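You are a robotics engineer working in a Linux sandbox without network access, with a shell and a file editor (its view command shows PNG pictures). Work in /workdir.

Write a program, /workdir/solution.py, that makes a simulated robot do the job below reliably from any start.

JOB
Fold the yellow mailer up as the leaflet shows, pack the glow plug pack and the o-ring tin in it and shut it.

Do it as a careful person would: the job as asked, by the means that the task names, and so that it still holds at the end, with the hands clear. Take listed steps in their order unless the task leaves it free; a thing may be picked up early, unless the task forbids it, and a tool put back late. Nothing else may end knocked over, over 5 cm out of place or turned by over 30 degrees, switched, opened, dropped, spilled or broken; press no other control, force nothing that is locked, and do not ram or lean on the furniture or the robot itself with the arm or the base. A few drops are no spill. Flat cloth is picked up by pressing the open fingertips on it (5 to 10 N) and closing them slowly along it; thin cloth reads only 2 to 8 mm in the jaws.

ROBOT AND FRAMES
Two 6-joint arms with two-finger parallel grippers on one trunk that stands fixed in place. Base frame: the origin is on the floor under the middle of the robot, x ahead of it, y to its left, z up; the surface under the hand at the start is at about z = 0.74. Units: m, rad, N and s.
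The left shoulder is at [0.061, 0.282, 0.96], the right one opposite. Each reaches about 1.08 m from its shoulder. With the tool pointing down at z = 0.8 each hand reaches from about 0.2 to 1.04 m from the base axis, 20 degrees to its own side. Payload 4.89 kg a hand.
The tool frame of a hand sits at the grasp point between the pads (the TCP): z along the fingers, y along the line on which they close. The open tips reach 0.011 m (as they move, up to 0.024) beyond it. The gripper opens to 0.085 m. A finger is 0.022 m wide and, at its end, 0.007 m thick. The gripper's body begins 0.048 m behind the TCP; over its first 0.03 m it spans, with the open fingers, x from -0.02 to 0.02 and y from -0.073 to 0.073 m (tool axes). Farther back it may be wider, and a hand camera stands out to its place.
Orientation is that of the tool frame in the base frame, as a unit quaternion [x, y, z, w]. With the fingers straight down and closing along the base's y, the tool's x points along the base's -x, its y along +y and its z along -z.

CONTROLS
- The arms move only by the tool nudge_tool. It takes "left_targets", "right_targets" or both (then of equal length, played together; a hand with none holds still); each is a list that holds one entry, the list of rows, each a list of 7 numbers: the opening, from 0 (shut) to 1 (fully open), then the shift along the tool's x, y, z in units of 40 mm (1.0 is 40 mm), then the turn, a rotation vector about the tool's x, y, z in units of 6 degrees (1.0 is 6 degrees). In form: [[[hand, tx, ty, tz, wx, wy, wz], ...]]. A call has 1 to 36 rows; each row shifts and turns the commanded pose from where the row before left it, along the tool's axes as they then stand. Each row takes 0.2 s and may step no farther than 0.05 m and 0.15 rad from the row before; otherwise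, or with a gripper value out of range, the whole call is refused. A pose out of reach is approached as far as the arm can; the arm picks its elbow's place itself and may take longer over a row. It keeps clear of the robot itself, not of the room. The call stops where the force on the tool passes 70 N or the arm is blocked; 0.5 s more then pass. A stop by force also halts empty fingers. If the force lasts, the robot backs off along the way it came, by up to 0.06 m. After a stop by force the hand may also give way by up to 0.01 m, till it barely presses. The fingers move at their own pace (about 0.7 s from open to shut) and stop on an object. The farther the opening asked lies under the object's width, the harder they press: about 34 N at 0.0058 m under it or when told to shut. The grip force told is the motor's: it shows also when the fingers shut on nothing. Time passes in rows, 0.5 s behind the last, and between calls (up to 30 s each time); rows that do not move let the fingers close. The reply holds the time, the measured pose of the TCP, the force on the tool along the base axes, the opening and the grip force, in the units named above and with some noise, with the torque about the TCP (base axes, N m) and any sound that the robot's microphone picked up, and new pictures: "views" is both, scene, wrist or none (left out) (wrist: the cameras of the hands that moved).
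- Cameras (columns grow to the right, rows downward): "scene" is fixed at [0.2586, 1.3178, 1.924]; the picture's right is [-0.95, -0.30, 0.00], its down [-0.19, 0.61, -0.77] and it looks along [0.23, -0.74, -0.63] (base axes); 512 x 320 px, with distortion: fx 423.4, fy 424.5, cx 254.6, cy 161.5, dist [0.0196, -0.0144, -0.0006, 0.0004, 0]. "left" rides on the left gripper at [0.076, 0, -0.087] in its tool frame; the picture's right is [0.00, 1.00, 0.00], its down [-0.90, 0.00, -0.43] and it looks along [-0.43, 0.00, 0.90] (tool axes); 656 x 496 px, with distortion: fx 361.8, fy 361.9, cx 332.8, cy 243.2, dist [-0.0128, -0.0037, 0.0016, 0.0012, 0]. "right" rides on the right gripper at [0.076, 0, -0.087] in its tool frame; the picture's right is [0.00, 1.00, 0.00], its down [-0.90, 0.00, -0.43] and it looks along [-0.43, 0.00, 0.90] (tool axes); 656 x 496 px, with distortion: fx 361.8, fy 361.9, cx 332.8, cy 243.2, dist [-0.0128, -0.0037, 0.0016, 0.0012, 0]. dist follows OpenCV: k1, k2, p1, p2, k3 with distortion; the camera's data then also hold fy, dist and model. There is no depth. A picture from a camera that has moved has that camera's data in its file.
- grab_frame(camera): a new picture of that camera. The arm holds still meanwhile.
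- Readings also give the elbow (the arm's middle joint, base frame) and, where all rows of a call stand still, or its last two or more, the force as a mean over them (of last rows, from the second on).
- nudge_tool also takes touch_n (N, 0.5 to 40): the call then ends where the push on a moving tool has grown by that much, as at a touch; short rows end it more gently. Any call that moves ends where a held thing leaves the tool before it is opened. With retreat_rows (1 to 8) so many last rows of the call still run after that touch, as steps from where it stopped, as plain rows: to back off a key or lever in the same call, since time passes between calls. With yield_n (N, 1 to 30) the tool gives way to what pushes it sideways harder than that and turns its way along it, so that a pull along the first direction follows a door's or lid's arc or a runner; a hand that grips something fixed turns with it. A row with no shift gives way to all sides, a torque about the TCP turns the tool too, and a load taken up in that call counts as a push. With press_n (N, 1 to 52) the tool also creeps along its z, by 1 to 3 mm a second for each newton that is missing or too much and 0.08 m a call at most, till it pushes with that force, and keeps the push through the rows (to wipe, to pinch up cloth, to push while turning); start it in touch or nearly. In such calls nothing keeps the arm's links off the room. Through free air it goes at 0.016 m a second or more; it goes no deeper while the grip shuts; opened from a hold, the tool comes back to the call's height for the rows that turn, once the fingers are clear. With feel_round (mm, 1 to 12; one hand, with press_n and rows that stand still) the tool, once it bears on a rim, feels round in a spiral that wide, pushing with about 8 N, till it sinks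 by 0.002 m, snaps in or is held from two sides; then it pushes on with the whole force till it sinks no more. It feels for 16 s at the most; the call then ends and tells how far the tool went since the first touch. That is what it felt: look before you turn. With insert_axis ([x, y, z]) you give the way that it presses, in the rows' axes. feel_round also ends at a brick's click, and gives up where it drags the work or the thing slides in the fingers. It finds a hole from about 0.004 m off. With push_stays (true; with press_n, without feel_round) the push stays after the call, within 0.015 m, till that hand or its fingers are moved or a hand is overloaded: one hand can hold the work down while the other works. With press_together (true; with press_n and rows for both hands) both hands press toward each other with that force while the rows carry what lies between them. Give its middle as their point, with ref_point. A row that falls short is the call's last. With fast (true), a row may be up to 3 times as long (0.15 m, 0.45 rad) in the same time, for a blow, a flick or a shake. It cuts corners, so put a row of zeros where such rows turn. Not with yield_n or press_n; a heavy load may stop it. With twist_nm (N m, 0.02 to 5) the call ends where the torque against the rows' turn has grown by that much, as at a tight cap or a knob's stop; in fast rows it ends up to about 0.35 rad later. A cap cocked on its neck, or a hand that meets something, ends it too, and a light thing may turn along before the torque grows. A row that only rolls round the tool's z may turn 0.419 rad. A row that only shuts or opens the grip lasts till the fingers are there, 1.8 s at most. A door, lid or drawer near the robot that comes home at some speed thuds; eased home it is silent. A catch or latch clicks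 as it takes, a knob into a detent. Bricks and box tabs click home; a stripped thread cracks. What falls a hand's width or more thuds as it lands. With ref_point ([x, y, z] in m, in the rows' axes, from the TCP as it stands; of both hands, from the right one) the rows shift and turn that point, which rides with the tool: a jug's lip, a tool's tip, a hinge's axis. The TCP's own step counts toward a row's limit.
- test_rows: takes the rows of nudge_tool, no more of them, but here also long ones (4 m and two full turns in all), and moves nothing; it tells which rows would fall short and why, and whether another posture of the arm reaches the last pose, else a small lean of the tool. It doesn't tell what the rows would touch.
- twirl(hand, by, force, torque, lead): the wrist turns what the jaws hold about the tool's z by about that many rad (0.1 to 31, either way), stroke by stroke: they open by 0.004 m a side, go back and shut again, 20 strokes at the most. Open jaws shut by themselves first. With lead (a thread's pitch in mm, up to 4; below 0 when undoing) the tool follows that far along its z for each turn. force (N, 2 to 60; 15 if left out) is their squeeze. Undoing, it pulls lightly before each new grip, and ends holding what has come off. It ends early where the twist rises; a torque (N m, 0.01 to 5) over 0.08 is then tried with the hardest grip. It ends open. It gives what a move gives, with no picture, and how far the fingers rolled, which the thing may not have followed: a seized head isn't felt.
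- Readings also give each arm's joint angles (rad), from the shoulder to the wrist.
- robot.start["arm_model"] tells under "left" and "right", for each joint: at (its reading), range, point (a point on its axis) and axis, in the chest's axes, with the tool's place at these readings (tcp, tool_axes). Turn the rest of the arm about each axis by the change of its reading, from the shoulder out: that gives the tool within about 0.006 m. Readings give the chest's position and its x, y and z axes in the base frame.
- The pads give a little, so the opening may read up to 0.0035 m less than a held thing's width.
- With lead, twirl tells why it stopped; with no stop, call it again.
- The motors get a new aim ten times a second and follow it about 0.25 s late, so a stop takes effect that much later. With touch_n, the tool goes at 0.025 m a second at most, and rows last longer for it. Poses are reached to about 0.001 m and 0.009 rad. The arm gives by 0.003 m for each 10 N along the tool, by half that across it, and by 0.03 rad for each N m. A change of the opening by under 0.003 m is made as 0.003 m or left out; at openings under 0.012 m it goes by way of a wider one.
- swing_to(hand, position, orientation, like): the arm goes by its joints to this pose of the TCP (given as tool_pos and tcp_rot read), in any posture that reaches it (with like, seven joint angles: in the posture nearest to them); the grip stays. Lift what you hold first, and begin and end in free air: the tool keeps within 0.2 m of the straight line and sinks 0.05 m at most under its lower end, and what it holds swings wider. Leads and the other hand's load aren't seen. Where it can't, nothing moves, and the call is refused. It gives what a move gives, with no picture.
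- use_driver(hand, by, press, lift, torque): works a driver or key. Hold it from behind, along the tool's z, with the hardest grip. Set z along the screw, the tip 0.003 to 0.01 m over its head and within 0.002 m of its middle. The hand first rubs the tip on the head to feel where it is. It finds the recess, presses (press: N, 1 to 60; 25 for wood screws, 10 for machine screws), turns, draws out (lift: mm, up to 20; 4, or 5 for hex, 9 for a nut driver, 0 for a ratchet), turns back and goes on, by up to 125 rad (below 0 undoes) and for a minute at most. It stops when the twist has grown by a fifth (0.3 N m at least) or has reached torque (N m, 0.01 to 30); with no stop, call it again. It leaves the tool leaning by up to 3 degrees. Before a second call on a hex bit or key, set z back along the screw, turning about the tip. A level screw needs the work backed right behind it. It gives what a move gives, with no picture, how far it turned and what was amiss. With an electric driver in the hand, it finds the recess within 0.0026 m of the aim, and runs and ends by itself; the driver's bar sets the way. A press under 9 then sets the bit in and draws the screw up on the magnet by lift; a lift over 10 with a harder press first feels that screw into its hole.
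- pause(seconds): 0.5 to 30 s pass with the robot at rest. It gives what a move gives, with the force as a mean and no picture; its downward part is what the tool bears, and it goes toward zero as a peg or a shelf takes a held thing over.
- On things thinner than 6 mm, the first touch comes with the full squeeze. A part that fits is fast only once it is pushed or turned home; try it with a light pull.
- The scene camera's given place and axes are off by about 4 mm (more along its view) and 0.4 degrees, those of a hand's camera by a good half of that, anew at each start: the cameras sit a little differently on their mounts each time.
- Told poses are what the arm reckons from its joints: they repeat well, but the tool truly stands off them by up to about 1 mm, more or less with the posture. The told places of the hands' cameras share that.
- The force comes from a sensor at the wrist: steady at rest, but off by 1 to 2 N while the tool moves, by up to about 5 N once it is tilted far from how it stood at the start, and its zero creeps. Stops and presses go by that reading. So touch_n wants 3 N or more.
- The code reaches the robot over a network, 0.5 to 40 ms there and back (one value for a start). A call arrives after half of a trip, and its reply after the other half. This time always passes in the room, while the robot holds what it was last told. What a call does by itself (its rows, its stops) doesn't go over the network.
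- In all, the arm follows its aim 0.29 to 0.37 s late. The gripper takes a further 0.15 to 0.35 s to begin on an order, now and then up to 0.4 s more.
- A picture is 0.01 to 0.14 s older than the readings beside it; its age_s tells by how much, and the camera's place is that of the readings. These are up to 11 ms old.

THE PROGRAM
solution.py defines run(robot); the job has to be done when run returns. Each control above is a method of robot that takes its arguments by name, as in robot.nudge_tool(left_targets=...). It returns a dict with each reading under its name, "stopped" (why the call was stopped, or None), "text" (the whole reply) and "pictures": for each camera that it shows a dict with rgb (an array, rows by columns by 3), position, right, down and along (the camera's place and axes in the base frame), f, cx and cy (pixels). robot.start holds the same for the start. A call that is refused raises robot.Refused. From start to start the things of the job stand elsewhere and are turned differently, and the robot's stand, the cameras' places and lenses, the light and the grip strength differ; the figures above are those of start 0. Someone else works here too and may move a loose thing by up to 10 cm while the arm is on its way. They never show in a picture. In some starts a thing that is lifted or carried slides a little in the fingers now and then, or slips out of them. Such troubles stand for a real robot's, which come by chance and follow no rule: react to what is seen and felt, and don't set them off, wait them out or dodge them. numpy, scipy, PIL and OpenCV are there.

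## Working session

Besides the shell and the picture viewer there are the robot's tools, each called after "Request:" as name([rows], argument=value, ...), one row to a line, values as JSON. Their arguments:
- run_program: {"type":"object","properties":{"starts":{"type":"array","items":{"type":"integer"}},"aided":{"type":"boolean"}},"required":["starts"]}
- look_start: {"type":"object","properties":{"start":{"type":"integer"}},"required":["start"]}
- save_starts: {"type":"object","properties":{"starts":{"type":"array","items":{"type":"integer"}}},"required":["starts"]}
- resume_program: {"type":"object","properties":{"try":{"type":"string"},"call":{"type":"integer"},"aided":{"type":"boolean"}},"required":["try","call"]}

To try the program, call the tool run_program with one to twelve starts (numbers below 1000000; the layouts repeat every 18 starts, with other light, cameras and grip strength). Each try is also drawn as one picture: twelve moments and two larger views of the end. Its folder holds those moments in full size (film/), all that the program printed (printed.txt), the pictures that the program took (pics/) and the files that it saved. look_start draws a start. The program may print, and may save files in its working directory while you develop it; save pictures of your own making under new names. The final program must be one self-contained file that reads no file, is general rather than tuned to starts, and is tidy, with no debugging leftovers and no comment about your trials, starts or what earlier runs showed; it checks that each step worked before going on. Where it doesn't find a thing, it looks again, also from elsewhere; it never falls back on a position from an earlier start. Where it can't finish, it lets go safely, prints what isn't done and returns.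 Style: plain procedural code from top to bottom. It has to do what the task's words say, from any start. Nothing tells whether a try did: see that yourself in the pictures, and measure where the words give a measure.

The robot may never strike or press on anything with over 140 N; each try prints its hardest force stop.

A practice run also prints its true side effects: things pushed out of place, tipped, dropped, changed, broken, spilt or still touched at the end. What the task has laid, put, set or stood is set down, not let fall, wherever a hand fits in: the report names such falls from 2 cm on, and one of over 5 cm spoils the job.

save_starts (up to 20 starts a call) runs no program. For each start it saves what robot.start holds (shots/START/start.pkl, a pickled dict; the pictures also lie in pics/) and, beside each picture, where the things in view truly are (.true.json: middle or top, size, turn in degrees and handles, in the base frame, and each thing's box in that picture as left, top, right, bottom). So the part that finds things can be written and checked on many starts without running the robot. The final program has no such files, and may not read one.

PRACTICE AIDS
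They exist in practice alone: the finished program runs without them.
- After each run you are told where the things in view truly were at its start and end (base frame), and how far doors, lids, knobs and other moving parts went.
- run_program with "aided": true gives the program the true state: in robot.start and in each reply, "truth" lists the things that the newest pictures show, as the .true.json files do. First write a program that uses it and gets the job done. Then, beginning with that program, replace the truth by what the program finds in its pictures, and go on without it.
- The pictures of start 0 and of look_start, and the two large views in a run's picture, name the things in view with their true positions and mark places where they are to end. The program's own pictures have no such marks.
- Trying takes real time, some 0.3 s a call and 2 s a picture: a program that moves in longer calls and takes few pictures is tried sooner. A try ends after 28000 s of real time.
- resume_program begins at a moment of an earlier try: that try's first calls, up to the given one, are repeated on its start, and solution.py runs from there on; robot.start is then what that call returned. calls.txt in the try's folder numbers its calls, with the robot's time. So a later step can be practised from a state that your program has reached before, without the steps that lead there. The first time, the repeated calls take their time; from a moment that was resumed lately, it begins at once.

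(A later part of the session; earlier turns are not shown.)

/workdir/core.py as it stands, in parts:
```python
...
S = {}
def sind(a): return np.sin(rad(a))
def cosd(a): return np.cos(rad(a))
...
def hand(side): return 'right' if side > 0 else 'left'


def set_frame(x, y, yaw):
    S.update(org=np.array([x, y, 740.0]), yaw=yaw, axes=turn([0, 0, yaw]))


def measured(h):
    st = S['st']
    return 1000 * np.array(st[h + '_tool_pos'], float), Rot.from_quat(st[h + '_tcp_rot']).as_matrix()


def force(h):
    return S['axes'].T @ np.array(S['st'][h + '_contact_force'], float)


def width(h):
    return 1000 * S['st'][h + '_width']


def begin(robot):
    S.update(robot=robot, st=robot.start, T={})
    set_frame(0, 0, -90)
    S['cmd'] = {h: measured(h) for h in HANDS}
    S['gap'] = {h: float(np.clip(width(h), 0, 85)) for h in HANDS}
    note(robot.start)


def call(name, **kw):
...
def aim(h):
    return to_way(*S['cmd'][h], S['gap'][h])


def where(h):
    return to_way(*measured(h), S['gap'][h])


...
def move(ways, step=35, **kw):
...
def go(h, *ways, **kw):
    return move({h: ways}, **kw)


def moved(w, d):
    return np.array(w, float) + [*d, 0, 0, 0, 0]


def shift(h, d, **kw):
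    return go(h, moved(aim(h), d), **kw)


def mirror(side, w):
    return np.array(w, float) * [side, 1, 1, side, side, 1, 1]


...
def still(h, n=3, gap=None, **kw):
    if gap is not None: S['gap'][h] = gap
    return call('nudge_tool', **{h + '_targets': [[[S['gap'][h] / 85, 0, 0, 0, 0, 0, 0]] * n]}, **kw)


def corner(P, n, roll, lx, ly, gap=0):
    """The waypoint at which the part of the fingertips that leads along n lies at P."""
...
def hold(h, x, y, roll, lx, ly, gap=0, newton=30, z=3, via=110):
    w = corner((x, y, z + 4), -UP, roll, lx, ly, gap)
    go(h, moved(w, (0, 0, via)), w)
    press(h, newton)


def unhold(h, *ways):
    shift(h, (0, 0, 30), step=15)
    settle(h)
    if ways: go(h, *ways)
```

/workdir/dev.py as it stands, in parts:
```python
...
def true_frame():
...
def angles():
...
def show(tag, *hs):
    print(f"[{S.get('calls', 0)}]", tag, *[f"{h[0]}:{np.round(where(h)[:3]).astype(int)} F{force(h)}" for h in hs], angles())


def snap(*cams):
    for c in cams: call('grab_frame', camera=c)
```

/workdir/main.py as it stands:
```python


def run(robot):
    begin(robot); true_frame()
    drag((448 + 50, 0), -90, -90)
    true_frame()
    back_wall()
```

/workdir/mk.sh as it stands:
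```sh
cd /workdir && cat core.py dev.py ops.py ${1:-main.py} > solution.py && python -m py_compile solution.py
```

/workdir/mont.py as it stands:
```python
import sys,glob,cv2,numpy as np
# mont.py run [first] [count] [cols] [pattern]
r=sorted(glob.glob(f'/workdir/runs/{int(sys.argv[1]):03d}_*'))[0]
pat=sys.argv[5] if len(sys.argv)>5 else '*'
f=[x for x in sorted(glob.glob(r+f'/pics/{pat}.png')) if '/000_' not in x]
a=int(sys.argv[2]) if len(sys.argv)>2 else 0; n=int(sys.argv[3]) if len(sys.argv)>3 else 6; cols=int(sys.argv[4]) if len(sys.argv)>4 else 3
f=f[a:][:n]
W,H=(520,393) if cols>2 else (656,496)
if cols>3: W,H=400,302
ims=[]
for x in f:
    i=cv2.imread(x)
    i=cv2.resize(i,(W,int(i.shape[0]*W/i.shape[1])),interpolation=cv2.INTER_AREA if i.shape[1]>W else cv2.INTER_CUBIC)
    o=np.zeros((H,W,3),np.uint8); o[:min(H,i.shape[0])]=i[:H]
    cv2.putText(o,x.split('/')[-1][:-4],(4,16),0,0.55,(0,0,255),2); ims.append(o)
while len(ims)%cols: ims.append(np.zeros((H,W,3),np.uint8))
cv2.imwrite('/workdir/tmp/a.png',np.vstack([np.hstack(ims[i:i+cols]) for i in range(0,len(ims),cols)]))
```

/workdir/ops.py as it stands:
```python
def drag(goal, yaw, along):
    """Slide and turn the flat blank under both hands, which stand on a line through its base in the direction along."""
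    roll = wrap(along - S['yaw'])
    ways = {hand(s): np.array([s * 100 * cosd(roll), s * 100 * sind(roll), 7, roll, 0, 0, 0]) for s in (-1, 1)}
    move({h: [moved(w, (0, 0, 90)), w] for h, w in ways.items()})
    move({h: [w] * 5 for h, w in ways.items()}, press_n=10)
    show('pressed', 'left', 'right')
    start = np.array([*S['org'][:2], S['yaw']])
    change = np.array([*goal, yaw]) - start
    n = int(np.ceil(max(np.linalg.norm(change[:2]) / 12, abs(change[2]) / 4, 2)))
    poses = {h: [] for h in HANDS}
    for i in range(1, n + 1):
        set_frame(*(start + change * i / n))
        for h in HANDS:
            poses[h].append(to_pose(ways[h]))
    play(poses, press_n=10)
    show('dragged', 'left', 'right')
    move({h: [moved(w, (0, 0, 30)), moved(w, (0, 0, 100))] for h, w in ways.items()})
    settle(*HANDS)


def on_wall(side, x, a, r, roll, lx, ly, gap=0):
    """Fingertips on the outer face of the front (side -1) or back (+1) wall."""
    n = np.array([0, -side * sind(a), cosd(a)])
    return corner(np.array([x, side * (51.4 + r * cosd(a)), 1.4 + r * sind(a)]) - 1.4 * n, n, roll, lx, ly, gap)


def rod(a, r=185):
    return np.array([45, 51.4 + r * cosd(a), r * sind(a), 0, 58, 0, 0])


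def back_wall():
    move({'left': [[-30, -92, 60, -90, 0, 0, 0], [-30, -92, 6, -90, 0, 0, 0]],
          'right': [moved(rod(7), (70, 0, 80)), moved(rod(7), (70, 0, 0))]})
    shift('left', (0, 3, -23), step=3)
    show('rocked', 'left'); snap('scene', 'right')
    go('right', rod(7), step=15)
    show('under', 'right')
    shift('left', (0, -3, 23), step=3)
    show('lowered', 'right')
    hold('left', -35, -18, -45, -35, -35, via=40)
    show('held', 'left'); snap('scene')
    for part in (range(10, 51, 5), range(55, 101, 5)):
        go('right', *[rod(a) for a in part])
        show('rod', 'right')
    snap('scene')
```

Request:
run_program(starts=[16], aided=true)

```text
start 16: the program ran to its end; ended at 29 s after 16 calls; force stops 0; side effects: spares mailer is still touched; spares mailer flap is still touched; picture: runs/014_start16/film.png
truly, at the start (base frame, m): yellow mailer middle [0.612, 0.0, 0.741], turned -89.0 degrees; glow plug pack middle [0.701, 0.25, 0.748], turned -83.0 degrees; yellow mailer inside top [0.616, 0.0, 0.743], turned -89.0 degrees; o-ring tin middle [0.539, -0.286, 0.748], turned -61.0 degrees; yellow mailer left inner wall middle [0.608, 0.178, 0.741], turned to -0.0 degrees (shut 90.0, open 0.0); yellow mailer left wall top middle [0.609, 0.146, 0.741], turned to -0.0 degrees (shut 90.0, open 0.0); yellow mailer left front ear middle [0.531, 0.101, 0.741], turned to -0.0 degrees (shut 90.0, open 0.0); yellow mailer right inner wall middle [0.616, -0.178, 0.741], turned to -0.0 degrees (shut 90.0, open 0.0); yellow mailer left outer wall middle [0.61, 0.113, 0.741], turned to -0.0 degrees (shut 90.0, open 0.0); yellow mailer right wall top middle [0.616, -0.146, 0.741], turned to -0.0 degrees (shut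 90.0, open 0.0); yellow mailer right back ear middle [0.694, -0.101, 0.741], turned to 0.0 degrees (shut 90.0, open 0.0); yellow mailer right outer wall middle [0.615, -0.113, 0.741], turned to -0.0 degrees (shut 90.0, open 0.0); yellow mailer left back ear middle [0.69, 0.104, 0.741], turned to 0.0 degrees (shut 90.0, open 0.0); yellow mailer front wall middle [0.532, -0.002, 0.741], turned to 0.0 degrees (shut 90.0, open 0.0); yellow mailer right lid wing middle [0.775, -0.09, 0.741], turned to 0.0 degrees (shut 90.0, open 0.0); yellow mailer right front ear middle [0.535, -0.104, 0.741], turned to -0.0 degrees (shut 90.0, open 0.0)
truly, at the end (base frame, m): yellow mailer middle [0.508, 0.002, 0.741], turned -89.0 degrees; glow plug pack middle [0.701, 0.25, 0.748], turned -83.0 degrees; yellow mailer inside top [0.512, 0.002, 0.743], turned -89.0 degrees; o-ring tin middle [0.539, -0.286, 0.748], turned -61.0 degrees; yellow mailer tuck flap middle [0.517, 0.002, 0.92], turned to 2.6 degrees (shut 90.0, open 0.0); yellow mailer front wall middle [0.428, 0.0, 0.742], turned to 0.0 degrees (shut 90.0, open 0.0); yellow mailer left outer wall middle [0.505, 0.115, 0.742], turned to 0.0 degrees (shut 90.0, open 0.0); yellow mailer back wall middle [0.556, 0.003, 0.771], turned to 96.4 degrees (shut 90.0, open 0.0); yellow mailer left front ear middle [0.426, 0.102, 0.742], turned to 0.0 degrees (shut 90.0, open 0.0); yellow mailer right lid wing middle [0.542, -0.091, 0.848], turned to 0.0 degrees (shut 90.0, open 0.0); yellow mailer left back ear middle [0.554, 0.105, 0.769], turned to 0.0 degrees (shut 90.0, open 0.0); yellow mailer lid middle [0.539, 0.002, 0.848], turned to 9.8 degrees (shut 90.0, open 0.0); yellow mailer left wall top middle [0.505, 0.147,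 0.742], turned to 0.1 degrees (shut 90.0, open 0.0); yellow mailer left lid wing middle [0.537, 0.096, 0.848], turned to 0.0 degrees (shut 90.0, open 0.0); yellow mailer left inner wall middle [0.504, 0.179, 0.742], turned to -0.0 degrees (shut 90.0, open 0.0); yellow mailer right front ear middle [0.431, -0.103, 0.742], turned to 0.0 degrees (shut 90.0, open 0.0)
truly, parts that move: yellow mailer left inner wall turns from 90 (shut) to 0 (open) degrees: -0 at the start, -0 to -0 on the way, -0 at the end; yellow mailer left wall top turns from 90 (shut) to 0 (open) degrees: -0 at the start, -0 to 0.1 on the way, 0.1 at the end; yellow mailer left front ear turns from 90 (shut) to 0 (open) degrees: -0 at the start, -0 to -0 on the way, 0 at the end; yellow mailer right inner wall turns from 90 (shut) to 0 (open) degrees: -0 at the start, -0 to -0 on the way, -0 at the end; yellow mailer left outer wall turns from 90 (shut) to 0 (open) degrees: -0 at the start, -0 to -0 on the way, 0 at the end; yellow mailer right wall top turns from 90 (shut) to 0 (open) degrees: -0 at the start, -0 to 0.1 on the way, 0.1 at the end; yellow mailer right back ear turns from 90 (shut) to 0 (open) degrees: 0 at the start, 0 to 0 on the way, 0 at the end; yellow mailer right outer wall turns from 90 (shut) to 0 (open) degrees: -0 at the start, -0 to -0 on the way, 0 at the end
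[2] pressed l:[-100    1    3] F[-1.5 -2.2 10.5] r:[99 -1  3] F[ 1.  -2.4  9.6]  |d[0. 0.] -0 t0
[3] dragged l:[-100    3    3] F[-2.   4.3  9.2] r:[99  1  3] F[ 1.5  4.4 10. ]  |d[ 0. 15.] 0 t0
[6] rocked l:[-30 -88 -17] F[ 0.4 -0.7  1.8] fw=-2 lid~=87 |d[  0.9 -19. ] -0 t42
[9] under r:[ 44 235  22] F[-0.8 -0.2  0. ] fw=-2 |d[  0.9 -19. ] -0 t42
[10] lowered r:[ 44 236  22] F[-0.7 -0.2 -0.4]  |d[-1. -4.] -0 t10
[12] held l:[-30 -12  11] F[ 0.4 -0.8 30.1] bw=10 lid=8 |d[-2. -4.] 1 t0
[14] rod r:[ 45 170 142] F[-1.   1.5 -1.7] bw=47 lid=12 tf=3 |d[-2. -4.] 1 t0
[15] rod r:[ 46  20 182] F[-0.9  1.6 -0.8] bw=96 lid=10 tf=3 |d[-2. -4.] 1 t0
```

```bash
cd /workdir && python mont.py 14 0 4 2
```

```text
(no output)
```

View /workdir/tmp/a.png

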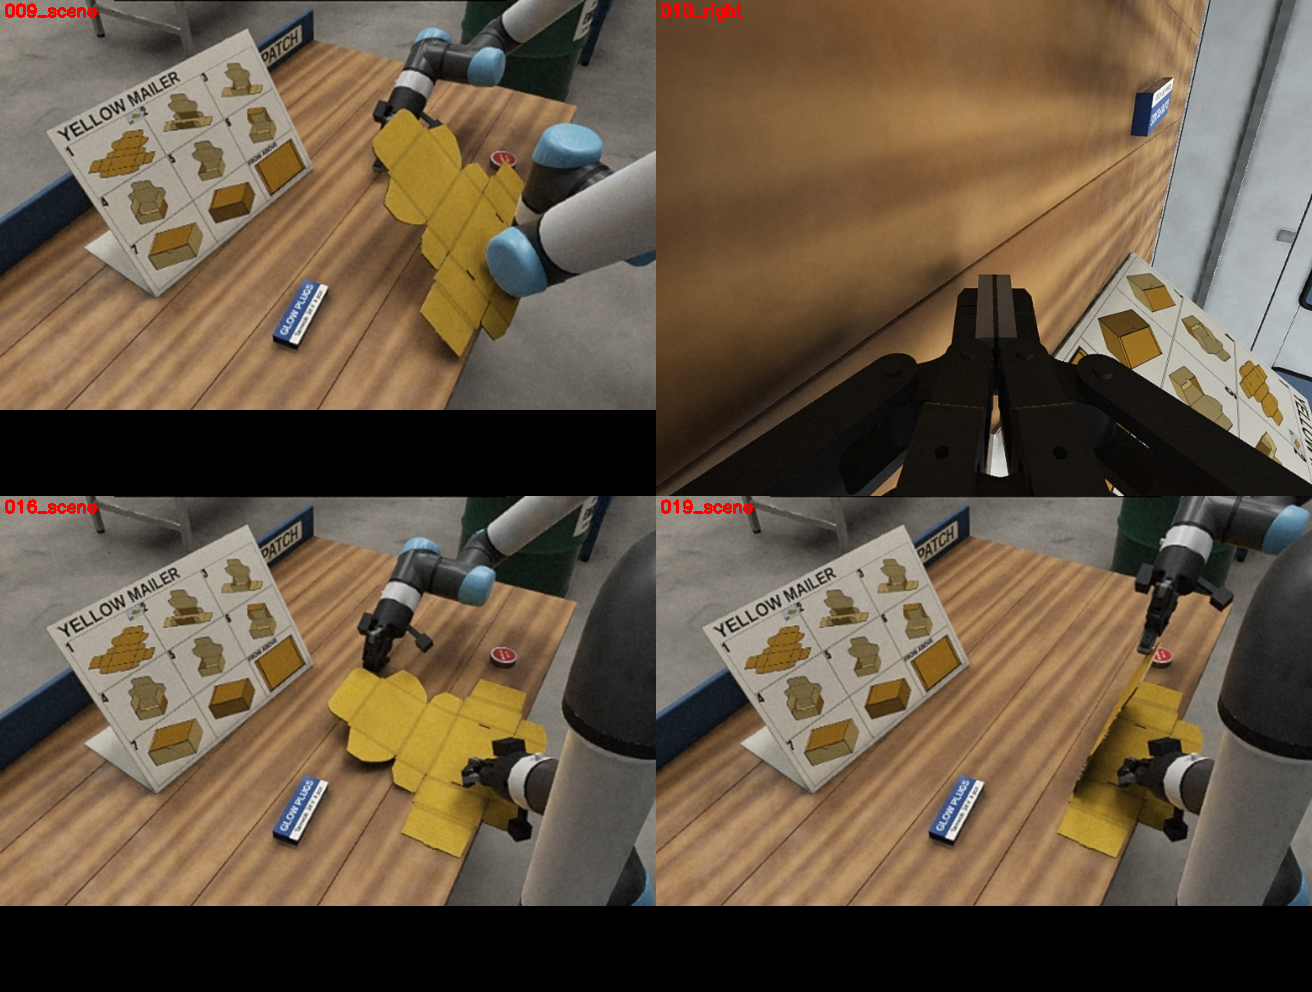

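```bash
cd /workdir && python - <<'E'
s=open('ops.py').read()
s=s.replace("    show('pressed', 'left', 'right')\n","").replace("    show('dragged', 'left', 'right')\n","")
i=s.index('def back_wall')
s=s[:i]+'''def back_wall():
    move({'left': [[-30, -92, 60, -90, 0, 0, 0], [-30, -92, 6, -90, 0, 0, 0]],
          'right': [moved(rod(7), (70, 0, 80)), moved(rod(7), (70, 0, 0))]})
    shift('left', (0, 3, -21), step=3)
    show('rocked', 'left')
    go('right', rod(7), step=15)
    shift('left', (0, -3, 21), step=3)
    hold('left', -35, -18, -40, -30, -42, via=40)
    show('held', 'left')
    go('right', *[rod(a) for a in range(10, 101, 6)])
    go('right', on_wall(1, 35, 100, 185, 90, 15, 30), on_wall(1, 25, 97, 120, 90, 10, 35), on_wall(1, 20, 95, 50, 90, 10, 35), step=15)
    show('down', 'right')
    go('right', *[on_wall(1, 20, a, 50, 90, 10, 35 - (a - 95) * 0.8) for a in (105, 115, 125, 133)], step=5)
    show('over', 'right'); snap('scene')
    go('right', *[on_wall(1, 20, a, 50, 90, 10, 35 - (a - 95) * 0.8) for a in (120, 105, 95, 85)], [30, 130, 60, 90, 10, 35, 0], [200, 130, 120, 90, 0, 0, 0], step=20)
    show('back', 'right')
    unhold('left', [-80, -80, 110, -30, -30, -15, 0])


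def front_wall():
    true_frame()
    move({'right': [[200, -100, 120, 0, 10, 0, 0], [35, -150, 40, 30, 20, -30, 0], [35, -130, -25, 30, 20, -30, 0]]})
    hold('left', -45, 15, -20, -35, -5, via=70)
    show('held', 'left')
    go('right', [35, -100, -12, 30, 20, -30, 0], *[on_wall(-1, 35, a, 50, 30 * min(1, (130 - a) / 60), 20, min(0, max(-30, (a - 110) / 2))) for a in (20, 30, 40, 50, 60, 70, 80, 90, 100, 110, 120, 128, 133)], step=6)
    show('over', 'right'); snap('scene')
    go('right', *[on_wall(-1, 35, a, 50, 0, 20, -10) for a in (115, 100, 85, 75)], [35, -100, 120, 0, 10, 0, 0], step=12)
    show('front', 'right')
    start = aim('left')
    go('left', moved(where('left'), (0, 80, -8)), step=8)
    unhold('left', [-60, 60, 120, -20, -25, -5, 0])
    show('moved')
'''
open('ops.py','w').write(s)
open('main.py','w').write('''

def run(robot):
    begin(robot); true_frame()
    for _ in range(4):
        if np.hypot(S['org'][0] - 498, S['org'][1]) < 4 and abs(S['yaw'] + 90) < 1.5: break
        drag((448 + 50, 0), -90, -90)
        true_frame()
    back_wall()
    front_wall()
    snap('scene')
''')
E
sh mk.sh
```

```text
(no output)
```

Request:
run_program(starts=[16], aided=true)

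```text
start 16: the program ran to its end; ended at 76 s after 31 calls; force stops 0; side effects: none; picture: runs/015_start16/film.png
truly, at the start (base frame, m): yellow mailer middle [0.612, 0.0, 0.741], turned -89.0 degrees; glow plug pack middle [0.701, 0.25, 0.748], turned -83.0 degrees; yellow mailer inside top [0.616, 0.0, 0.743], turned -89.0 degrees; o-ring tin middle [0.539, -0.286, 0.748], turned -61.0 degrees; yellow mailer left inner wall middle [0.608, 0.178, 0.741], turned to -0.0 degrees (shut 90.0, open 0.0); yellow mailer left wall top middle [0.609, 0.146, 0.741], turned to -0.0 degrees (shut 90.0, open 0.0); yellow mailer left front ear middle [0.531, 0.101, 0.741], turned to -0.0 degrees (shut 90.0, open 0.0); yellow mailer right inner wall middle [0.616, -0.178, 0.741], turned to -0.0 degrees (shut 90.0, open 0.0); yellow mailer left outer wall middle [0.61, 0.113, 0.741], turned to -0.0 degrees (shut 90.0, open 0.0); yellow mailer right wall top middle [0.616, -0.146, 0.741], turned to -0.0 degrees (shut 90.0, open 0.0); yellow mailer right back ear middle [0.694, -0.101, 0.741], turned to 0.0 degrees (shut 90.0, open 0.0); yellow mailer right outer wall middle [0.615, -0.113, 0.741], turned to -0.0 degrees (shut 90.0, open 0.0); yellow mailer left back ear middle [0.69, 0.104, 0.741], turned to 0.0 degrees (shut 90.0, open 0.0); yellow mailer front wall middle [0.532, -0.002, 0.741], turned to 0.0 degrees (shut 90.0, open 0.0); yellow mailer right lid wing middle [0.775, -0.09, 0.741], turned to 0.0 degrees (shut 90.0, open 0.0); yellow mailer right front ear middle [0.535, -0.104, 0.741], turned to -0.0 degrees (shut 90.0, open 0.0)
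truly, at the end (base frame, m): yellow mailer middle [0.582, 0.001, 0.741], turned -85.0 degrees; glow plug pack middle [0.701, 0.25, 0.748], turned -83.0 degrees; yellow mailer inside top [0.586, 0.002, 0.743], turned -85.0 degrees; o-ring tin middle [0.539, -0.286, 0.748], turned -61.0 degrees; yellow mailer left front ear middle [0.507, 0.097, 0.766], turned to 0.0 degrees (shut 90.0, open 0.0); yellow mailer front wall middle [0.517, -0.005, 0.767], turned to 59.9 degrees (shut 90.0, open 0.0); yellow mailer left outer wall middle [0.572, 0.114, 0.742], turned to 0.0 degrees (shut 90.0, open 0.0); yellow mailer left lid wing middle [0.69, 0.105, 0.829], turned to 0.0 degrees (shut 90.0, open 0.0); yellow mailer left back ear middle [0.641, 0.11, 0.764], turned to 0.0 degrees (shut 90.0, open 0.0); yellow mailer left wall top middle [0.569, 0.146, 0.742], turned to 0.1 degrees (shut 90.0, open 0.0); yellow mailer lid middle [0.698, 0.012, 0.829], turned to -0.2 degrees (shut 90.0, open 0.0); yellow mailer back wall middle [0.651, 0.008, 0.765], turned to 53.5 degrees (shut 90.0, open 0.0); yellow mailer left inner wall middle [0.566, 0.178, 0.742], turned to -0.0 degrees (shut 90.0, open 0.0); yellow mailer right front ear middle [0.527, -0.107, 0.766], turned to 0.0 degrees (shut 90.0, open 0.0); yellow mailer tuck flap middle [0.743, 0.016, 0.89], turned to 1.1 degrees (shut 90.0, open 0.0); yellow mailer right lid wing middle [0.707, -0.081, 0.829], turned to 0.0 degrees (shut 90.0, open 0.0)
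truly, parts that move: yellow mailer left inner wall turns from 90 (shut) to 0 (open) degrees: -0 at the start, -0 to -0 on the way, -0 at the end; yellow mailer left wall top turns from 90 (shut) to 0 (open) degrees: -0 at the start, -0 to 0.1 on the way, 0.1 at the end; yellow mailer left front ear turns from 90 (shut) to 0 (open) degrees: -0 at the start, -0 to -0 on the way, 0 at the end; yellow mailer right inner wall turns from 90 (shut) to 0 (open) degrees: -0 at the start, -0 to -0 on the way, -0 at the end; yellow mailer left outer wall turns from 90 (shut) to 0 (open) degrees: -0 at the start, -0 to 0.1 on the way, 0 at the end; yellow mailer right wall top turns from 90 (shut) to 0 (open) degrees: -0 at the start, -0 to 0.2 on the way, 0.2 at the end; yellow mailer right back ear turns from 90 (shut) to 0 (open) degrees: 0 at the start, 0 to 0 on the way, 0 at the end; yellow mailer right outer wall turns from 90 (shut) to 0 (open) degrees: -0 at the start, -0 to 0.4 on the way, 0.3 at the end
[10] rocked l:[-30 -88 -15] F[-0.  -0.1  1.8] fw=-2 |d[-0. -7.] -0 t26
[14] held l:[-35  -9  11] F[-0.1 -0.8 31.5] bw=10 fw=-2 lid=7 |d[-1. -2.] 1 t0
[16] down r:[12 55 41] F[0.1 2.2 2.5] bw=92 fw=-2 |d[-1. -2.] 1 t0
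[17] over r:[ 9 25 41] F[0.2 3.5 0.7] bw=130 fw=-2 lid=-2 |d[-1. -2.] 1 t0
[19] back r:[200 128 121] F[-0.3  0.2 -0.3] bw=61 fw=-2 |d[-1. -2.] 1 t0
[24] held l:[-37  23   6] F[-1.4 -3.8 29. ] bw=61 |d[0. 0.] -0 t0
[25] over r:[ 29 -30  43] F[-0.3 -1.8  2.3] bw=60 fw=124 |d[0.1 5. ] 3 t0
[27] front r:[  35 -101  120] F[ 0.2  0.5 -0.2] bw=60 fw=62 |d[0.1 5. ] 3 t0
[30] moved bw=54 fw=60 |d[ 1.6 83. ] 4 t0
```

```bash
cd /workdir && cat > t1.py <<'E'


def run(robot):
    begin(robot); set_frame(498, 0, -90)
    print(aim('right'))
    P = lambda a: on_wall(1, 20, a, 50, 90, 10, min(40, 35 - (a - 95) * 0.8))
    for dwell in (0.5, 1, 2, 4, 8):
        call('pause', seconds=dwell); snap('scene')
        show(f'dwell {dwell}', 'right')
        go('right', *[P(a) for a in (120, 105, 95, 85, 70)], step=20)
        show('  back', 'right')
        call('pause', seconds=5)
        show('  5 s')
        go('right', *[P(a) for a in (85, 95, 105, 115, 125, 133)], step=20)
E
sh mk.sh t1.py
```

```text
(no output)
```

Request:
resume_program(try="015_start16", call=17, aided=true)

```text
start 16: the program ran to its end; ended at 111 s after 25 calls; force stops 0; side effects: spares mailer is still touched; spares mailer back is still touched; spares mailer left dust is still touched; spares mailer lid is still touched; picture: runs/016_start16/film.png
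truly, at the start (base frame, m): yellow mailer middle [0.612, 0.0, 0.741], turned -89.0 degrees; glow plug pack middle [0.701, 0.25, 0.748], turned -83.0 degrees; yellow mailer inside top [0.616, 0.0, 0.743], turned -89.0 degrees; o-ring tin middle [0.539, -0.286, 0.748], turned -61.0 degrees; yellow mailer left inner wall middle [0.608, 0.178, 0.741], turned to -0.0 degrees (shut 90.0, open 0.0); yellow mailer left wall top middle [0.609, 0.146, 0.741], turned to -0.0 degrees (shut 90.0, open 0.0); yellow mailer left front ear middle [0.531, 0.101, 0.741], turned to -0.0 degrees (shut 90.0, open 0.0); yellow mailer right inner wall middle [0.616, -0.178, 0.741], turned to -0.0 degrees (shut 90.0, open 0.0); yellow mailer left outer wall middle [0.61, 0.113, 0.741], turned to -0.0 degrees (shut 90.0, open 0.0); yellow mailer right wall top middle [0.616, -0.146, 0.741], turned to -0.0 degrees (shut 90.0, open 0.0); yellow mailer right back ear middle [0.694, -0.101, 0.741], turned to 0.0 degrees (shut 90.0, open 0.0); yellow mailer right outer wall middle [0.615, -0.113, 0.741], turned to -0.0 degrees (shut 90.0, open 0.0); yellow mailer left back ear middle [0.69, 0.104, 0.741], turned to 0.0 degrees (shut 90.0, open 0.0); yellow mailer front wall middle [0.532, -0.002, 0.741], turned to 0.0 degrees (shut 90.0, open 0.0); yellow mailer right lid wing middle [0.775, -0.09, 0.741], turned to 0.0 degrees (shut 90.0, open 0.0); yellow mailer right front ear middle [0.535, -0.104, 0.741], turned to -0.0 degrees (shut 90.0, open 0.0)
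truly, at the end (base frame, m): yellow mailer middle [0.499, 0.001, 0.741], turned -89.0 degrees; glow plug pack middle [0.701, 0.25, 0.748], turned -83.0 degrees; yellow mailer inside top [0.503, 0.001, 0.743], turned -89.0 degrees; o-ring tin middle [0.539, -0.286, 0.748], turned -61.0 degrees; yellow mailer back wall middle [0.531, 0.002, 0.764], turned to 131.9 degrees (shut 90.0, open 0.0); yellow mailer lid middle [0.482, 0.001, 0.826], turned to -6.1 degrees (shut 90.0, open 0.0); yellow mailer left outer wall middle [0.496, 0.114, 0.741], turned to 0.0 degrees (shut 90.0, open 0.0); yellow mailer left lid wing middle [0.479, 0.094, 0.826], turned to 0.0 degrees (shut 90.0, open 0.0); yellow mailer left back ear middle [0.529, 0.104, 0.762], turned to 0.0 degrees (shut 90.0, open 0.0); yellow mailer front wall middle [0.418, -0.001, 0.741], turned to -1.5 degrees (shut 90.0, open 0.0); yellow mailer left front ear middle [0.417, 0.102, 0.741], turned to 0.0 degrees (shut 90.0, open 0.0); yellow mailer right lid wing middle [0.484, -0.093, 0.826], turned to 0.0 degrees (shut 90.0, open 0.0); yellow mailer right back ear middle [0.534, -0.101, 0.762], turned to 0.0 degrees (shut 90.0, open 0.0); yellow mailer left wall top middle [0.496, 0.147, 0.742], turned to 0.1 degrees (shut 90.0, open 0.0); yellow mailer right outer wall middle [0.501, -0.112, 0.742], turned to 0.0 degrees (shut 90.0, open 0.0); yellow mailer tuck flap middle [0.437, 0.0, 0.887], turned to 1.2 degrees (shut 90.0, open 0.0)
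truly, parts that move: yellow mailer left inner wall turns from 90 (shut) to 0 (open) degrees: -0 at the start, -0 to -0 on the way, -0 at the end; yellow mailer left wall top turns from 90 (shut) to 0 (open) degrees: -0 at the start, -0 to 0.1 on the way, 0.1 at the end; yellow mailer left front ear turns from 90 (shut) to 0 (open) degrees: -0 at the start, -0 to -0 on the way, 0 at the end; yellow mailer right inner wall turns from 90 (shut) to 0 (open) degrees: -0 at the start, -0 to -0 on the way, -0 at the end; yellow mailer left outer wall turns from 90 (shut) to 0 (open) degrees: -0 at the start, -0 to -0 on the way, 0 at the end; yellow mailer right wall top turns from 90 (shut) to 0 (open) degrees: -0 at the start, -0 to 0.2 on the way, 0.2 at the end; yellow mailer right back ear turns from 90 (shut) to 0 (open) degrees: 0 at the start, 0 to 0 on the way, 0 at the end; yellow mailer right outer wall turns from 90 (shut) to 0 (open) degrees: -0 at the start, -0 to -0 on the way, 0 at the end
[ 9.5 27.8 41.3 89.8  9.7  4.4  0. ]
[2] dwell 0.5 r:[ 9 28 41] F[0.8 3.3 1.2] bw=130 fw=-2 lid=-2 |d[-1.  1.] 1 t0
[3]   back r:[18 75 35] F[-0.3  0.3  1.1] bw=79 fw=-2 |d[-1.  1.] 1 t0
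[4]   5 s bw=79 fw=-2 |d[-1.  1.] 1 t0
[7] dwell 1 r:[ 9 25 41] F[0.4 3.5 1.6] bw=132 lid=-6 |d[-1.  1.] 1 t0
[8]   back r:[19 75 35] F[-0.4  0.   1.2] bw=79 |d[-1.  1.] 1 t0
[9]   5 s bw=79 |d[-1.  1.] 1 t0
[12] dwell 2 r:[ 9 25 41] F[0.7 3.6 2.3] bw=132 lid=-6 |d[-1.  1.] 1 t0
[13]   back r:[19 74 34] F[-0.3  0.1  1.6] bw=79 |d[-1.  1.] 1 t0
[14]   5 s bw=79 |d[-1.  1.] 1 t0
[17] dwell 4 r:[ 9 25 41] F[0.2 4.8 1.4] bw=132 lid=-6 |d[-1.  1.] 1 t0
[18]   back r:[19 74 35] F[-0.5  0.   1.4] bw=79 |d[-1.  1.] 1 t0
[19]   5 s bw=79 |d[-1.  1.] 1 t0
[22] dwell 8 r:[10 24 41] F[1.1 4.6 1.9] bw=132 lid=-6 |d[-1.  1.] 1 t0
[23]   back r:[19 74 35] F[-0.4  0.1  1.2] bw=79 |d[-1.  1.] 1 t0
[24]   5 s bw=79 |d[-1.  1.] 1 t0
```

```bash
cd /workdir && cut -c1-170 runs/009_start16/printed.txt | tail -32; cat > t1.py <<'E'


def run(robot):
    begin(robot); set_frame(498, 0, -90)
    P = lambda a: on_wall(1, 20, a, 50, 90, 10, min(55, 35 - (a - 95) * 0.8))
    for dwell, step in ((0.5, 20), (3, 20), (10, 20), (1, 2)):
        call('pause', seconds=dwell); snap('scene')
        show(f'dwell {dwell}', 'right')
        go('right', *[P(a) for a in (120, 105, 95, 85, 70, 55, 45)], step=step)
        show('  back', 'right')
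        call('pause', seconds=5)
        show('  5 s')
        go('right', *[P(a) for a in (55, 70, 85, 95, 105, 115, 125, 133)], step=20)
E
sh mk.sh t1.py
```

```text
a 65 r:[ 30.4 -74.3  54.6] F[ 1.  -6.6  5.9] fw=68 | [0.616, 0.0, 0.741] -88.0 t0
free r:[  29.9 -118.4   19.5] F[-0.1 -0.2  0.1] fw=31 | [0.616, 0.0, 0.741] -88.0 t0
90 96.1 54.4 [-1.5 -2.4  0.7] 2.5
105 108.2 66.5 [ 0.3 -2.6 -0.9] 2.2
120 121.5 79.0 [ 0.3 -3.4  0. ] 2.9
135 134.9 96.0 [-1.5 -3.9  2.2] 4.3
150 144.4 108.9 [  1.1 -13.    9.5] 15.3
free r:[ 29.9 -46.1  48.2] F[-0.  -0.7 -0.2] fw=109 lfe=-8 rfe=-8 | [0.616, 0.0, 0.741] -88.0 t0
```

Request:
resume_program(try="015_start16", call=17, aided=true)

```text
start 16: the program ran to its end; ended at 115 s after 21 calls; force stops 0; side effects: spares mailer is still touched; spares mailer back is still touched; spares mailer left dust is still touched; picture: runs/017_start16/film.png
truly, at the start (base frame, m): yellow mailer middle [0.612, 0.0, 0.741], turned -89.0 degrees; glow plug pack middle [0.701, 0.25, 0.748], turned -83.0 degrees; yellow mailer inside top [0.616, 0.0, 0.743], turned -89.0 degrees; o-ring tin middle [0.539, -0.286, 0.748], turned -61.0 degrees; yellow mailer left inner wall middle [0.608, 0.178, 0.741], turned to -0.0 degrees (shut 90.0, open 0.0); yellow mailer left wall top middle [0.609, 0.146, 0.741], turned to -0.0 degrees (shut 90.0, open 0.0); yellow mailer left front ear middle [0.531, 0.101, 0.741], turned to -0.0 degrees (shut 90.0, open 0.0); yellow mailer right inner wall middle [0.616, -0.178, 0.741], turned to -0.0 degrees (shut 90.0, open 0.0); yellow mailer left outer wall middle [0.61, 0.113, 0.741], turned to -0.0 degrees (shut 90.0, open 0.0); yellow mailer right wall top middle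 [0.616, -0.146, 0.741], turned to -0.0 degrees (shut 90.0, open 0.0); yellow mailer right back ear middle [0.694, -0.101, 0.741], turned to 0.0 degrees (shut 90.0, open 0.0); yellow mailer right outer wall middle [0.615, -0.113, 0.741], turned to -0.0 degrees (shut 90.0, open 0.0); yellow mailer left back ear middle [0.69, 0.104, 0.741], turned to 0.0 degrees (shut 90.0, open 0.0); yellow mailer front wall middle [0.532, -0.002, 0.741], turned to 0.0 degrees (shut 90.0, open 0.0); yellow mailer right lid wing middle [0.775, -0.09, 0.741], turned to 0.0 degrees (shut 90.0, open 0.0); yellow mailer right front ear middle [0.535, -0.104, 0.741], turned to -0.0 degrees (shut 90.0, open 0.0)
truly, at the end (base frame, m): yellow mailer middle [0.499, 0.001, 0.741], turned -89.0 degrees; glow plug pack middle [0.701, 0.25, 0.748], turned -83.0 degrees; yellow mailer inside top [0.503, 0.001, 0.743], turned -89.0 degrees; o-ring tin middle [0.539, -0.286, 0.748], turned -61.0 degrees; yellow mailer back wall middle [0.53, 0.002, 0.763], turned to 132.2 degrees (shut 90.0, open 0.0); yellow mailer lid middle [0.482, 0.001, 0.826], turned to -6.5 degrees (shut 90.0, open 0.0); yellow mailer left outer wall middle [0.496, 0.114, 0.741], turned to 0.0 degrees (shut 90.0, open 0.0); yellow mailer left lid wing middle [0.479, 0.094, 0.826], turned to 0.0 degrees (shut 90.0, open 0.0); yellow mailer left back ear middle [0.529, 0.104, 0.762], turned to 0.0 degrees (shut 90.0, open 0.0); yellow mailer front wall middle [0.418, -0.001, 0.741], turned to -1.5 degrees (shut 90.0, open 0.0); yellow mailer left front ear middle [0.417, 0.102, 0.741], turned to 0.0 degrees (shut 90.0, open 0.0); yellow mailer right lid wing middle [0.484, -0.093, 0.826], turned to 0.0 degrees (shut 90.0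, open 0.0); yellow mailer right back ear middle [0.534, -0.101, 0.762], turned to 0.0 degrees (shut 90.0, open 0.0); yellow mailer left wall top middle [0.496, 0.147, 0.742], turned to 0.1 degrees (shut 90.0, open 0.0); yellow mailer right outer wall middle [0.501, -0.112, 0.742], turned to 0.0 degrees (shut 90.0, open 0.0); yellow mailer tuck flap middle [0.437, 0.0, 0.887], turned to 1.2 degrees (shut 90.0, open 0.0)
truly, parts that move: yellow mailer left inner wall turns from 90 (shut) to 0 (open) degrees: -0 at the start, -0 to -0 on the way, -0 at the end; yellow mailer left wall top turns from 90 (shut) to 0 (open) degrees: -0 at the start, -0 to 0.1 on the way, 0.1 at the end; yellow mailer left front ear turns from 90 (shut) to 0 (open) degrees: -0 at the start, -0 to -0 on the way, 0 at the end; yellow mailer right inner wall turns from 90 (shut) to 0 (open) degrees: -0 at the start, -0 to -0 on the way, -0 at the end; yellow mailer left outer wall turns from 90 (shut) to 0 (open) degrees: -0 at the start, -0 to -0 on the way, 0 at the end; yellow mailer right wall top turns from 90 (shut) to 0 (open) degrees: -0 at the start, -0 to -0 on the way, -0 at the end; yellow mailer right back ear turns from 90 (shut) to 0 (open) degrees: 0 at the start, 0 to 0 on the way, 0 at the end; yellow mailer right outer wall turns from 90 (shut) to 0 (open) degrees: -0 at the start, -0 to -0 on the way, 0 at the end
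[2] dwell 0.5 r:[ 9 28 41] F[0.8 3.3 1.2] bw=130 fw=-2 lid=-2 |d[-1.  1.] 1 t0
[3]   back r:[25 89 20] F[-1.1  0.1  2.2] bw=65 fw=-2 |d[-1.  1.] 1 t0
[4]   5 s bw=65 |d[-1.  1.] 1 t0
[7] dwell 3 r:[10 25 41] F[0.5 5.  1.7] bw=132 lid=-6 |d[-1.  1.] 1 t0
[8]   back r:[25 89 20] F[-1.1  0.6  1.8] bw=73 |d[-1.  1.] 1 t0
[9]   5 s bw=73 |d[-1.  1.] 1 t0
[12] dwell 10 r:[10 25 41] F[0.8 4.7 1.6] bw=132 lid=-6 |d[-1.  1.] 1 t0
[13]   back r:[25 88 21] F[-1.   0.1  1.2] bw=76 |d[-1.  1.] 1 t0
[14]   5 s bw=76 |d[-1.  1.] 1 t0
[17] dwell 1 r:[10 24 41] F[1.1 4.5 1.9] bw=132 lid=-6 |d[-1.  1.] 1 t0
[19]   back r:[26 89 20] F[-0.9  0.2  2. ] bw=76 |d[-1.  1.] 1 t0
[20]   5 s bw=76 |d[-1.  1.] 1 t0
```

```bash
cd /workdir && cat > t1.py <<'E'


def run(robot):
    begin(robot); snap('scene'); true_frame()
    def W(a):
        if a < 60:
            return on_wall(-1, 25, a, 59 - 12, 0, 15, -35) if a > 40 else np.array([25, -101, -22 + a * 1.1, 0, 15, -35, 0])
        return on_wall(-1, 25, a, 50, 0, 15, -35)
    def wrench():
        st = S['st']; F = force('right'); t = S['axes'].T @ np.array(st['right_wrist_torque'])
        p = S['axes'].T @ (measured('right')[0] - S['org']) / 1000 - [0, -0.0514, 0.0014]
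        return F, t, p
    go('right', [25, -130, -25, 0, 15, -35, 0]); call('pause', seconds=1)
    F0, t0, _ = wrench()
    def M():
        F, t, p = wrench()
        return (np.cross(p, F - F0) + t - t0)[0]
    fw = lambda: S['T']['front wall']['now'] if 'front wall' in S['T'] else np.nan
    for a in (12, 22, 32, 45, 70, 95, 115, 132, 142, 152):
        go('right', *[W(b) for b in list(range(0, a, 10)) + [a]], step=12)
        out = []
        for t in (0.5, 2, 8):
            call('pause', seconds=t); out.append(f'{fw():.0f}:{M():.3f}')
        go('right', *[W(b) for b in list(range(a - 10, 0, -10)) + [0]], step=20)
        print(a, *out, 'rest', fw(), angles())
E
sh mk.sh t1.py
```

```text
(no output)
```

Request:
resume_program(try="015_start16", call=24, aided=true)

```text
start 16: the program ran to its end; ended at 235 s after 53 calls; force stops 0; side effects: spares mailer is still touched; picture: runs/018_start16/film.png
truly, at the start (base frame, m): yellow mailer middle [0.612, 0.0, 0.741], turned -89.0 degrees; glow plug pack middle [0.701, 0.25, 0.748], turned -83.0 degrees; yellow mailer inside top [0.616, 0.0, 0.743], turned -89.0 degrees; o-ring tin middle [0.539, -0.286, 0.748], turned -61.0 degrees; yellow mailer left inner wall middle [0.608, 0.178, 0.741], turned to -0.0 degrees (shut 90.0, open 0.0); yellow mailer left wall top middle [0.609, 0.146, 0.741], turned to -0.0 degrees (shut 90.0, open 0.0); yellow mailer left front ear middle [0.531, 0.101, 0.741], turned to -0.0 degrees (shut 90.0, open 0.0); yellow mailer right inner wall middle [0.616, -0.178, 0.741], turned to -0.0 degrees (shut 90.0, open 0.0); yellow mailer left outer wall middle [0.61, 0.113, 0.741], turned to -0.0 degrees (shut 90.0, open 0.0); yellow mailer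 right wall top middle [0.616, -0.146, 0.741], turned to -0.0 degrees (shut 90.0, open 0.0); yellow mailer right back ear middle [0.694, -0.101, 0.741], turned to 0.0 degrees (shut 90.0, open 0.0); yellow mailer right outer wall middle [0.615, -0.113, 0.741], turned to -0.0 degrees (shut 90.0, open 0.0); yellow mailer left back ear middle [0.69, 0.104, 0.741], turned to 0.0 degrees (shut 90.0, open 0.0); yellow mailer front wall middle [0.532, -0.002, 0.741], turned to 0.0 degrees (shut 90.0, open 0.0); yellow mailer right lid wing middle [0.775, -0.09, 0.741], turned to 0.0 degrees (shut 90.0, open 0.0); yellow mailer right front ear middle [0.535, -0.104, 0.741], turned to -0.0 degrees (shut 90.0, open 0.0)
truly, at the end (base frame, m): yellow mailer middle [0.504, 0.001, 0.741], turned -86.0 degrees; glow plug pack middle [0.701, 0.25, 0.748], turned -83.0 degrees; yellow mailer inside top [0.508, 0.001, 0.743], turned -86.0 degrees; o-ring tin middle [0.539, -0.286, 0.748], turned -61.0 degrees; yellow mailer back wall middle [0.57, 0.006, 0.767], turned to 59.9 degrees (shut 90.0, open 0.0); yellow mailer left back ear middle [0.562, 0.108, 0.766], turned to 0.0 degrees (shut 90.0, open 0.0); yellow mailer left outer wall middle [0.496, 0.114, 0.742], turned to 0.0 degrees (shut 90.0, open 0.0); yellow mailer front wall middle [0.451, -0.003, 0.771], turned to 85.5 degrees (shut 90.0, open 0.0); yellow mailer left front ear middle [0.44, 0.099, 0.769], turned to -8.2 degrees (shut 90.0, open 0.0); yellow mailer left wall top middle [0.494, 0.146, 0.742], turned to 0.1 degrees (shut 90.0, open 0.0); yellow mailer right front ear middle [0.455, -0.105, 0.769], turned to -8.2 degrees (shut 90.0, open 0.0); yellow mailer left lid wing middle [0.603, 0.102, 0.836],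 turned to 0.0 degrees (shut 90.0, open 0.0); yellow mailer lid middle [0.61, 0.009, 0.836], turned to 0.7 degrees (shut 90.0, open 0.0); yellow mailer left inner wall middle [0.491, 0.178, 0.742], turned to -0.0 degrees (shut 90.0, open 0.0); yellow mailer right outer wall middle [0.512, -0.112, 0.742], turned to 0.2 degrees (shut 90.0, open 0.0); yellow mailer right back ear middle [0.577, -0.097, 0.766], turned to 0.0 degrees (shut 90.0, open 0.0)
truly, parts that move: yellow mailer left inner wall turns from 90 (shut) to 0 (open) degrees: -0 at the start, -0 to -0 on the way, -0 at the end; yellow mailer left wall top turns from 90 (shut) to 0 (open) degrees: -0 at the start, -0 to 0.1 on the way, 0.1 at the end; yellow mailer left front ear turns from 90 (shut) to 0 (open) degrees: -0 at the start, -20 to -0 on the way, -8.2 at the end; yellow mailer right inner wall turns from 90 (shut) to 0 (open) degrees: -0 at the start, -0 to -0 on the way, -0 at the end; yellow mailer left outer wall turns from 90 (shut) to 0 (open) degrees: -0 at the start, -0 to -0 on the way, 0 at the end; yellow mailer right wall top turns from 90 (shut) to 0 (open) degrees: -0 at the start, -0 to 0.2 on the way, 0.2 at the end; yellow mailer right back ear turns from 90 (shut) to 0 (open) degrees: 0 at the start, 0 to 0 on the way, 0 at the end; yellow mailer right outer wall turns from 90 (shut) to 0 (open) degrees: -0 at the start, -0 to 0.2 on the way, 0.2 at the end
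12 15:0.258 15:0.286 15:0.320 rest 6.1 bw=60 fw=6 |d[0. 2.] 1 t0
22 24:0.260 24:0.248 24:0.265 rest 10.8 bw=60 fw=11 |d[0. 2.] 1 t0
32 31:0.238 31:0.177 31:0.239 rest 15.3 bw=60 fw=15 |d[0. 2.] 1 t0
45 43:0.060 43:0.118 43:0.091 rest 23.1 bw=60 fw=23 |d[0. 2.] 1 t0
70 66:0.190 66:0.134 66:0.075 rest 36.9 bw=60 fw=37 |d[0. 2.] 1 t0
95 90:0.242 90:0.207 90:0.143 rest 51.8 bw=60 fw=52 |d[0. 2.] 1 t0
115 109:0.125 109:0.066 109:0.079 rest 63.6 bw=60 fw=64 |d[0. 2.] 1 t0
132 126:0.155 126:0.171 126:0.112 rest 74.7 bw=60 fw=75 |d[0.1 3. ] 1 t0
142 135:0.134 135:0.187 135:0.159 rest 80.4 bw=60 fw=80 |d[0.1 3. ] 1 t0
152 143:0.478 143:0.458 144:0.412 rest 85.5 bw=60 fw=86 lfe=-8 rfe=-8 |d[0.1 5. ] 3 t0
```

```bash
cd /workdir && python - <<'E'
s=open('ops.py').read()
i=s.index('def back_wall')
s=s[:i]+'''def crease(h, way, normal):
    """Push a wall on past upright until its ears meet the side walls, and let the crease set."""
    for a in np.arange(132, 156, 2.5):
        go(h, way(a), way(a))
        push = -(force(h) - S['zero']) @ normal(a)
        if push > 6:
            break
    call('pause', seconds=6)
    show(f'crease {a} {push:.1f}', h)


def back_wall():
    move({'left': [[-30, -95, 60, -90, 0, 0, 0], [-30, -95, 6, -90, 0, 0, 0]],
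          'right': [moved(rod(7), (70, 0, 80)), moved(rod(7), (70, 0, 0))]})
    shift('left', (0, 1, -19), step=3)
    show('rocked', 'left')
    go('right', rod(7), step=15)
    shift('left', (0, -1, 19), step=3)
    hold('left', -35, -22, -40, -28, -46, via=40)
    go('right', *[rod(a) for a in range(10, 101, 6)])
    way = lambda a, r=50, x=15: on_wall(1, x, a, r, 90, 10, np.interp(a, [60, 95, 130], [50, 35, 5]))
    go('right', on_wall(1, 35, 100, 185, 90, 15, 30), way(97, 120, 25), way(95), step=15)
    go('right', *[way(a) for a in (105, 115, 125)], step=6)
    S['zero'] = np.zeros(3)
    crease('right', way, lambda a: np.array([0, -sind(a), cosd(a)]))
    snap('scene')
    go('right', *[way(a) for a in (120, 105, 95, 85, 70, 60)], step=6)
    go('right', [30, 140, 60, 90, 10, 45, 0], [220, 130, 120, 90, 0, 0, 0])
    show('back', 'right')
    unhold('left', [-80, -80, 110, -30, -30, -15, 0])


def front_wall():
    true_frame()
    move({'right': [[220, -100, 120, 0, 10, 0, 0], [25, -150, 40, 20, 20, -30, 0], [25, -130, -25, 20, 20, -30, 0]]})
    hold('left', -35, 15, -10, -35, -8, via=70, newton=35)
    way = lambda a: on_wall(-1, 25, a, 50, np.interp(a, [70, 125], [20, 0]), 20, np.interp(a, [60, 120], [-30, -5]))
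    go('right', [25, -100, -12, 20, 20, -30, 0], *[way(a) for a in range(20, 131, 10)], step=6)
    crease('right', way, lambda a: np.array([0, sind(a), cosd(a)]))
    snap('scene')
    go('right', *[way(a) for a in (115, 100, 85, 70, 60)], step=8)
    go('right', [25, -120, 100, 0, 10, 0, 0], [200, -100, 110, 0, 30, 0, 0])
    unhold('left', [-60, -10, 110, -10, -30, -8, 0])
    show('front')


def grip_front(side):
    h = hand(-side)
    w = lambda y, z, gap: mirror(side, [-42 - 0.36 * (z - 22), y, z, -90, -20, 0, gap])
    go(h, w(-55, 110, 45), w(-55, 22, 45))
    go(h, w(-51.4, 22, 0), w(-51.4, 22, 0), step=1)
    still(h)
    shift(h, (0, 0, -1.5))
    show(f'gripped {width(h):.1f}', h)


def release_front(side):
    h = hand(-side)
    w = lambda y, z, gap: mirror(side, [-42 - 0.36 * (z - 22), y, z, -90, -20, 0, gap])
    go(h, w(-51.4, 22, 0))
    go(h, *[w(-54, 22, 45)] * 5)
    go(h, w(-54, 110, 45))


def ear(side, end):
    h = hand(side)
    def way(e, r):
        n = np.array([-sind(e), -end * cosd(e), 0])
        return mirror(side, corner(np.array([80 + r * cosd(e), end * (51.4 - r * sind(e)), 26]) - 1.4 * n, n, 0, 50, 0))
    path = [way(e, r) for e, r in ((0, 36), (20, 36), (40, 36), (60, 36), (80, 36), (105, 28), (120, 32), (135, 37), (148, 38))]
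    first = moved(path[0], (0, end * 22, 0))
    go(h, moved(first, (side * 70, 0, 50)), first)
    go(h, *path, step=6)
    call('pause', seconds=5)
    show('ear', h)
    go(h, *path[-2:3:-1], step=8)
    go(h, mirror(side, [125, end * 22, 40, 0, 50, 0, 0]), mirror(side, [185, end * 22, 75, 0, 50, 0, 0]))
    show('  rest')
'''
open('ops.py','w').write(s)
open('main.py','w').write('''

def run(robot):
    begin(robot); true_frame()
    for _ in range(4):
        if np.hypot(S['org'][0] - 508, S['org'][1]) < 4 and abs(S['yaw'] + 90) < 1.5: break
        drag((508, 0), -90, -90)
        true_frame()
    back_wall()
    front_wall()
    for side in (1, -1):
        snap('scene'); true_frame()
        if side < 0: go('left', [-200, -50, 110, 0, -40, 0, 0])
        grip_front(side)
        true_frame()
        ear(side, 1)
        ear(side, -1)
        snap('scene')
        release_front(side)
''')
E
sh mk.sh
```

```text
(no output)
```

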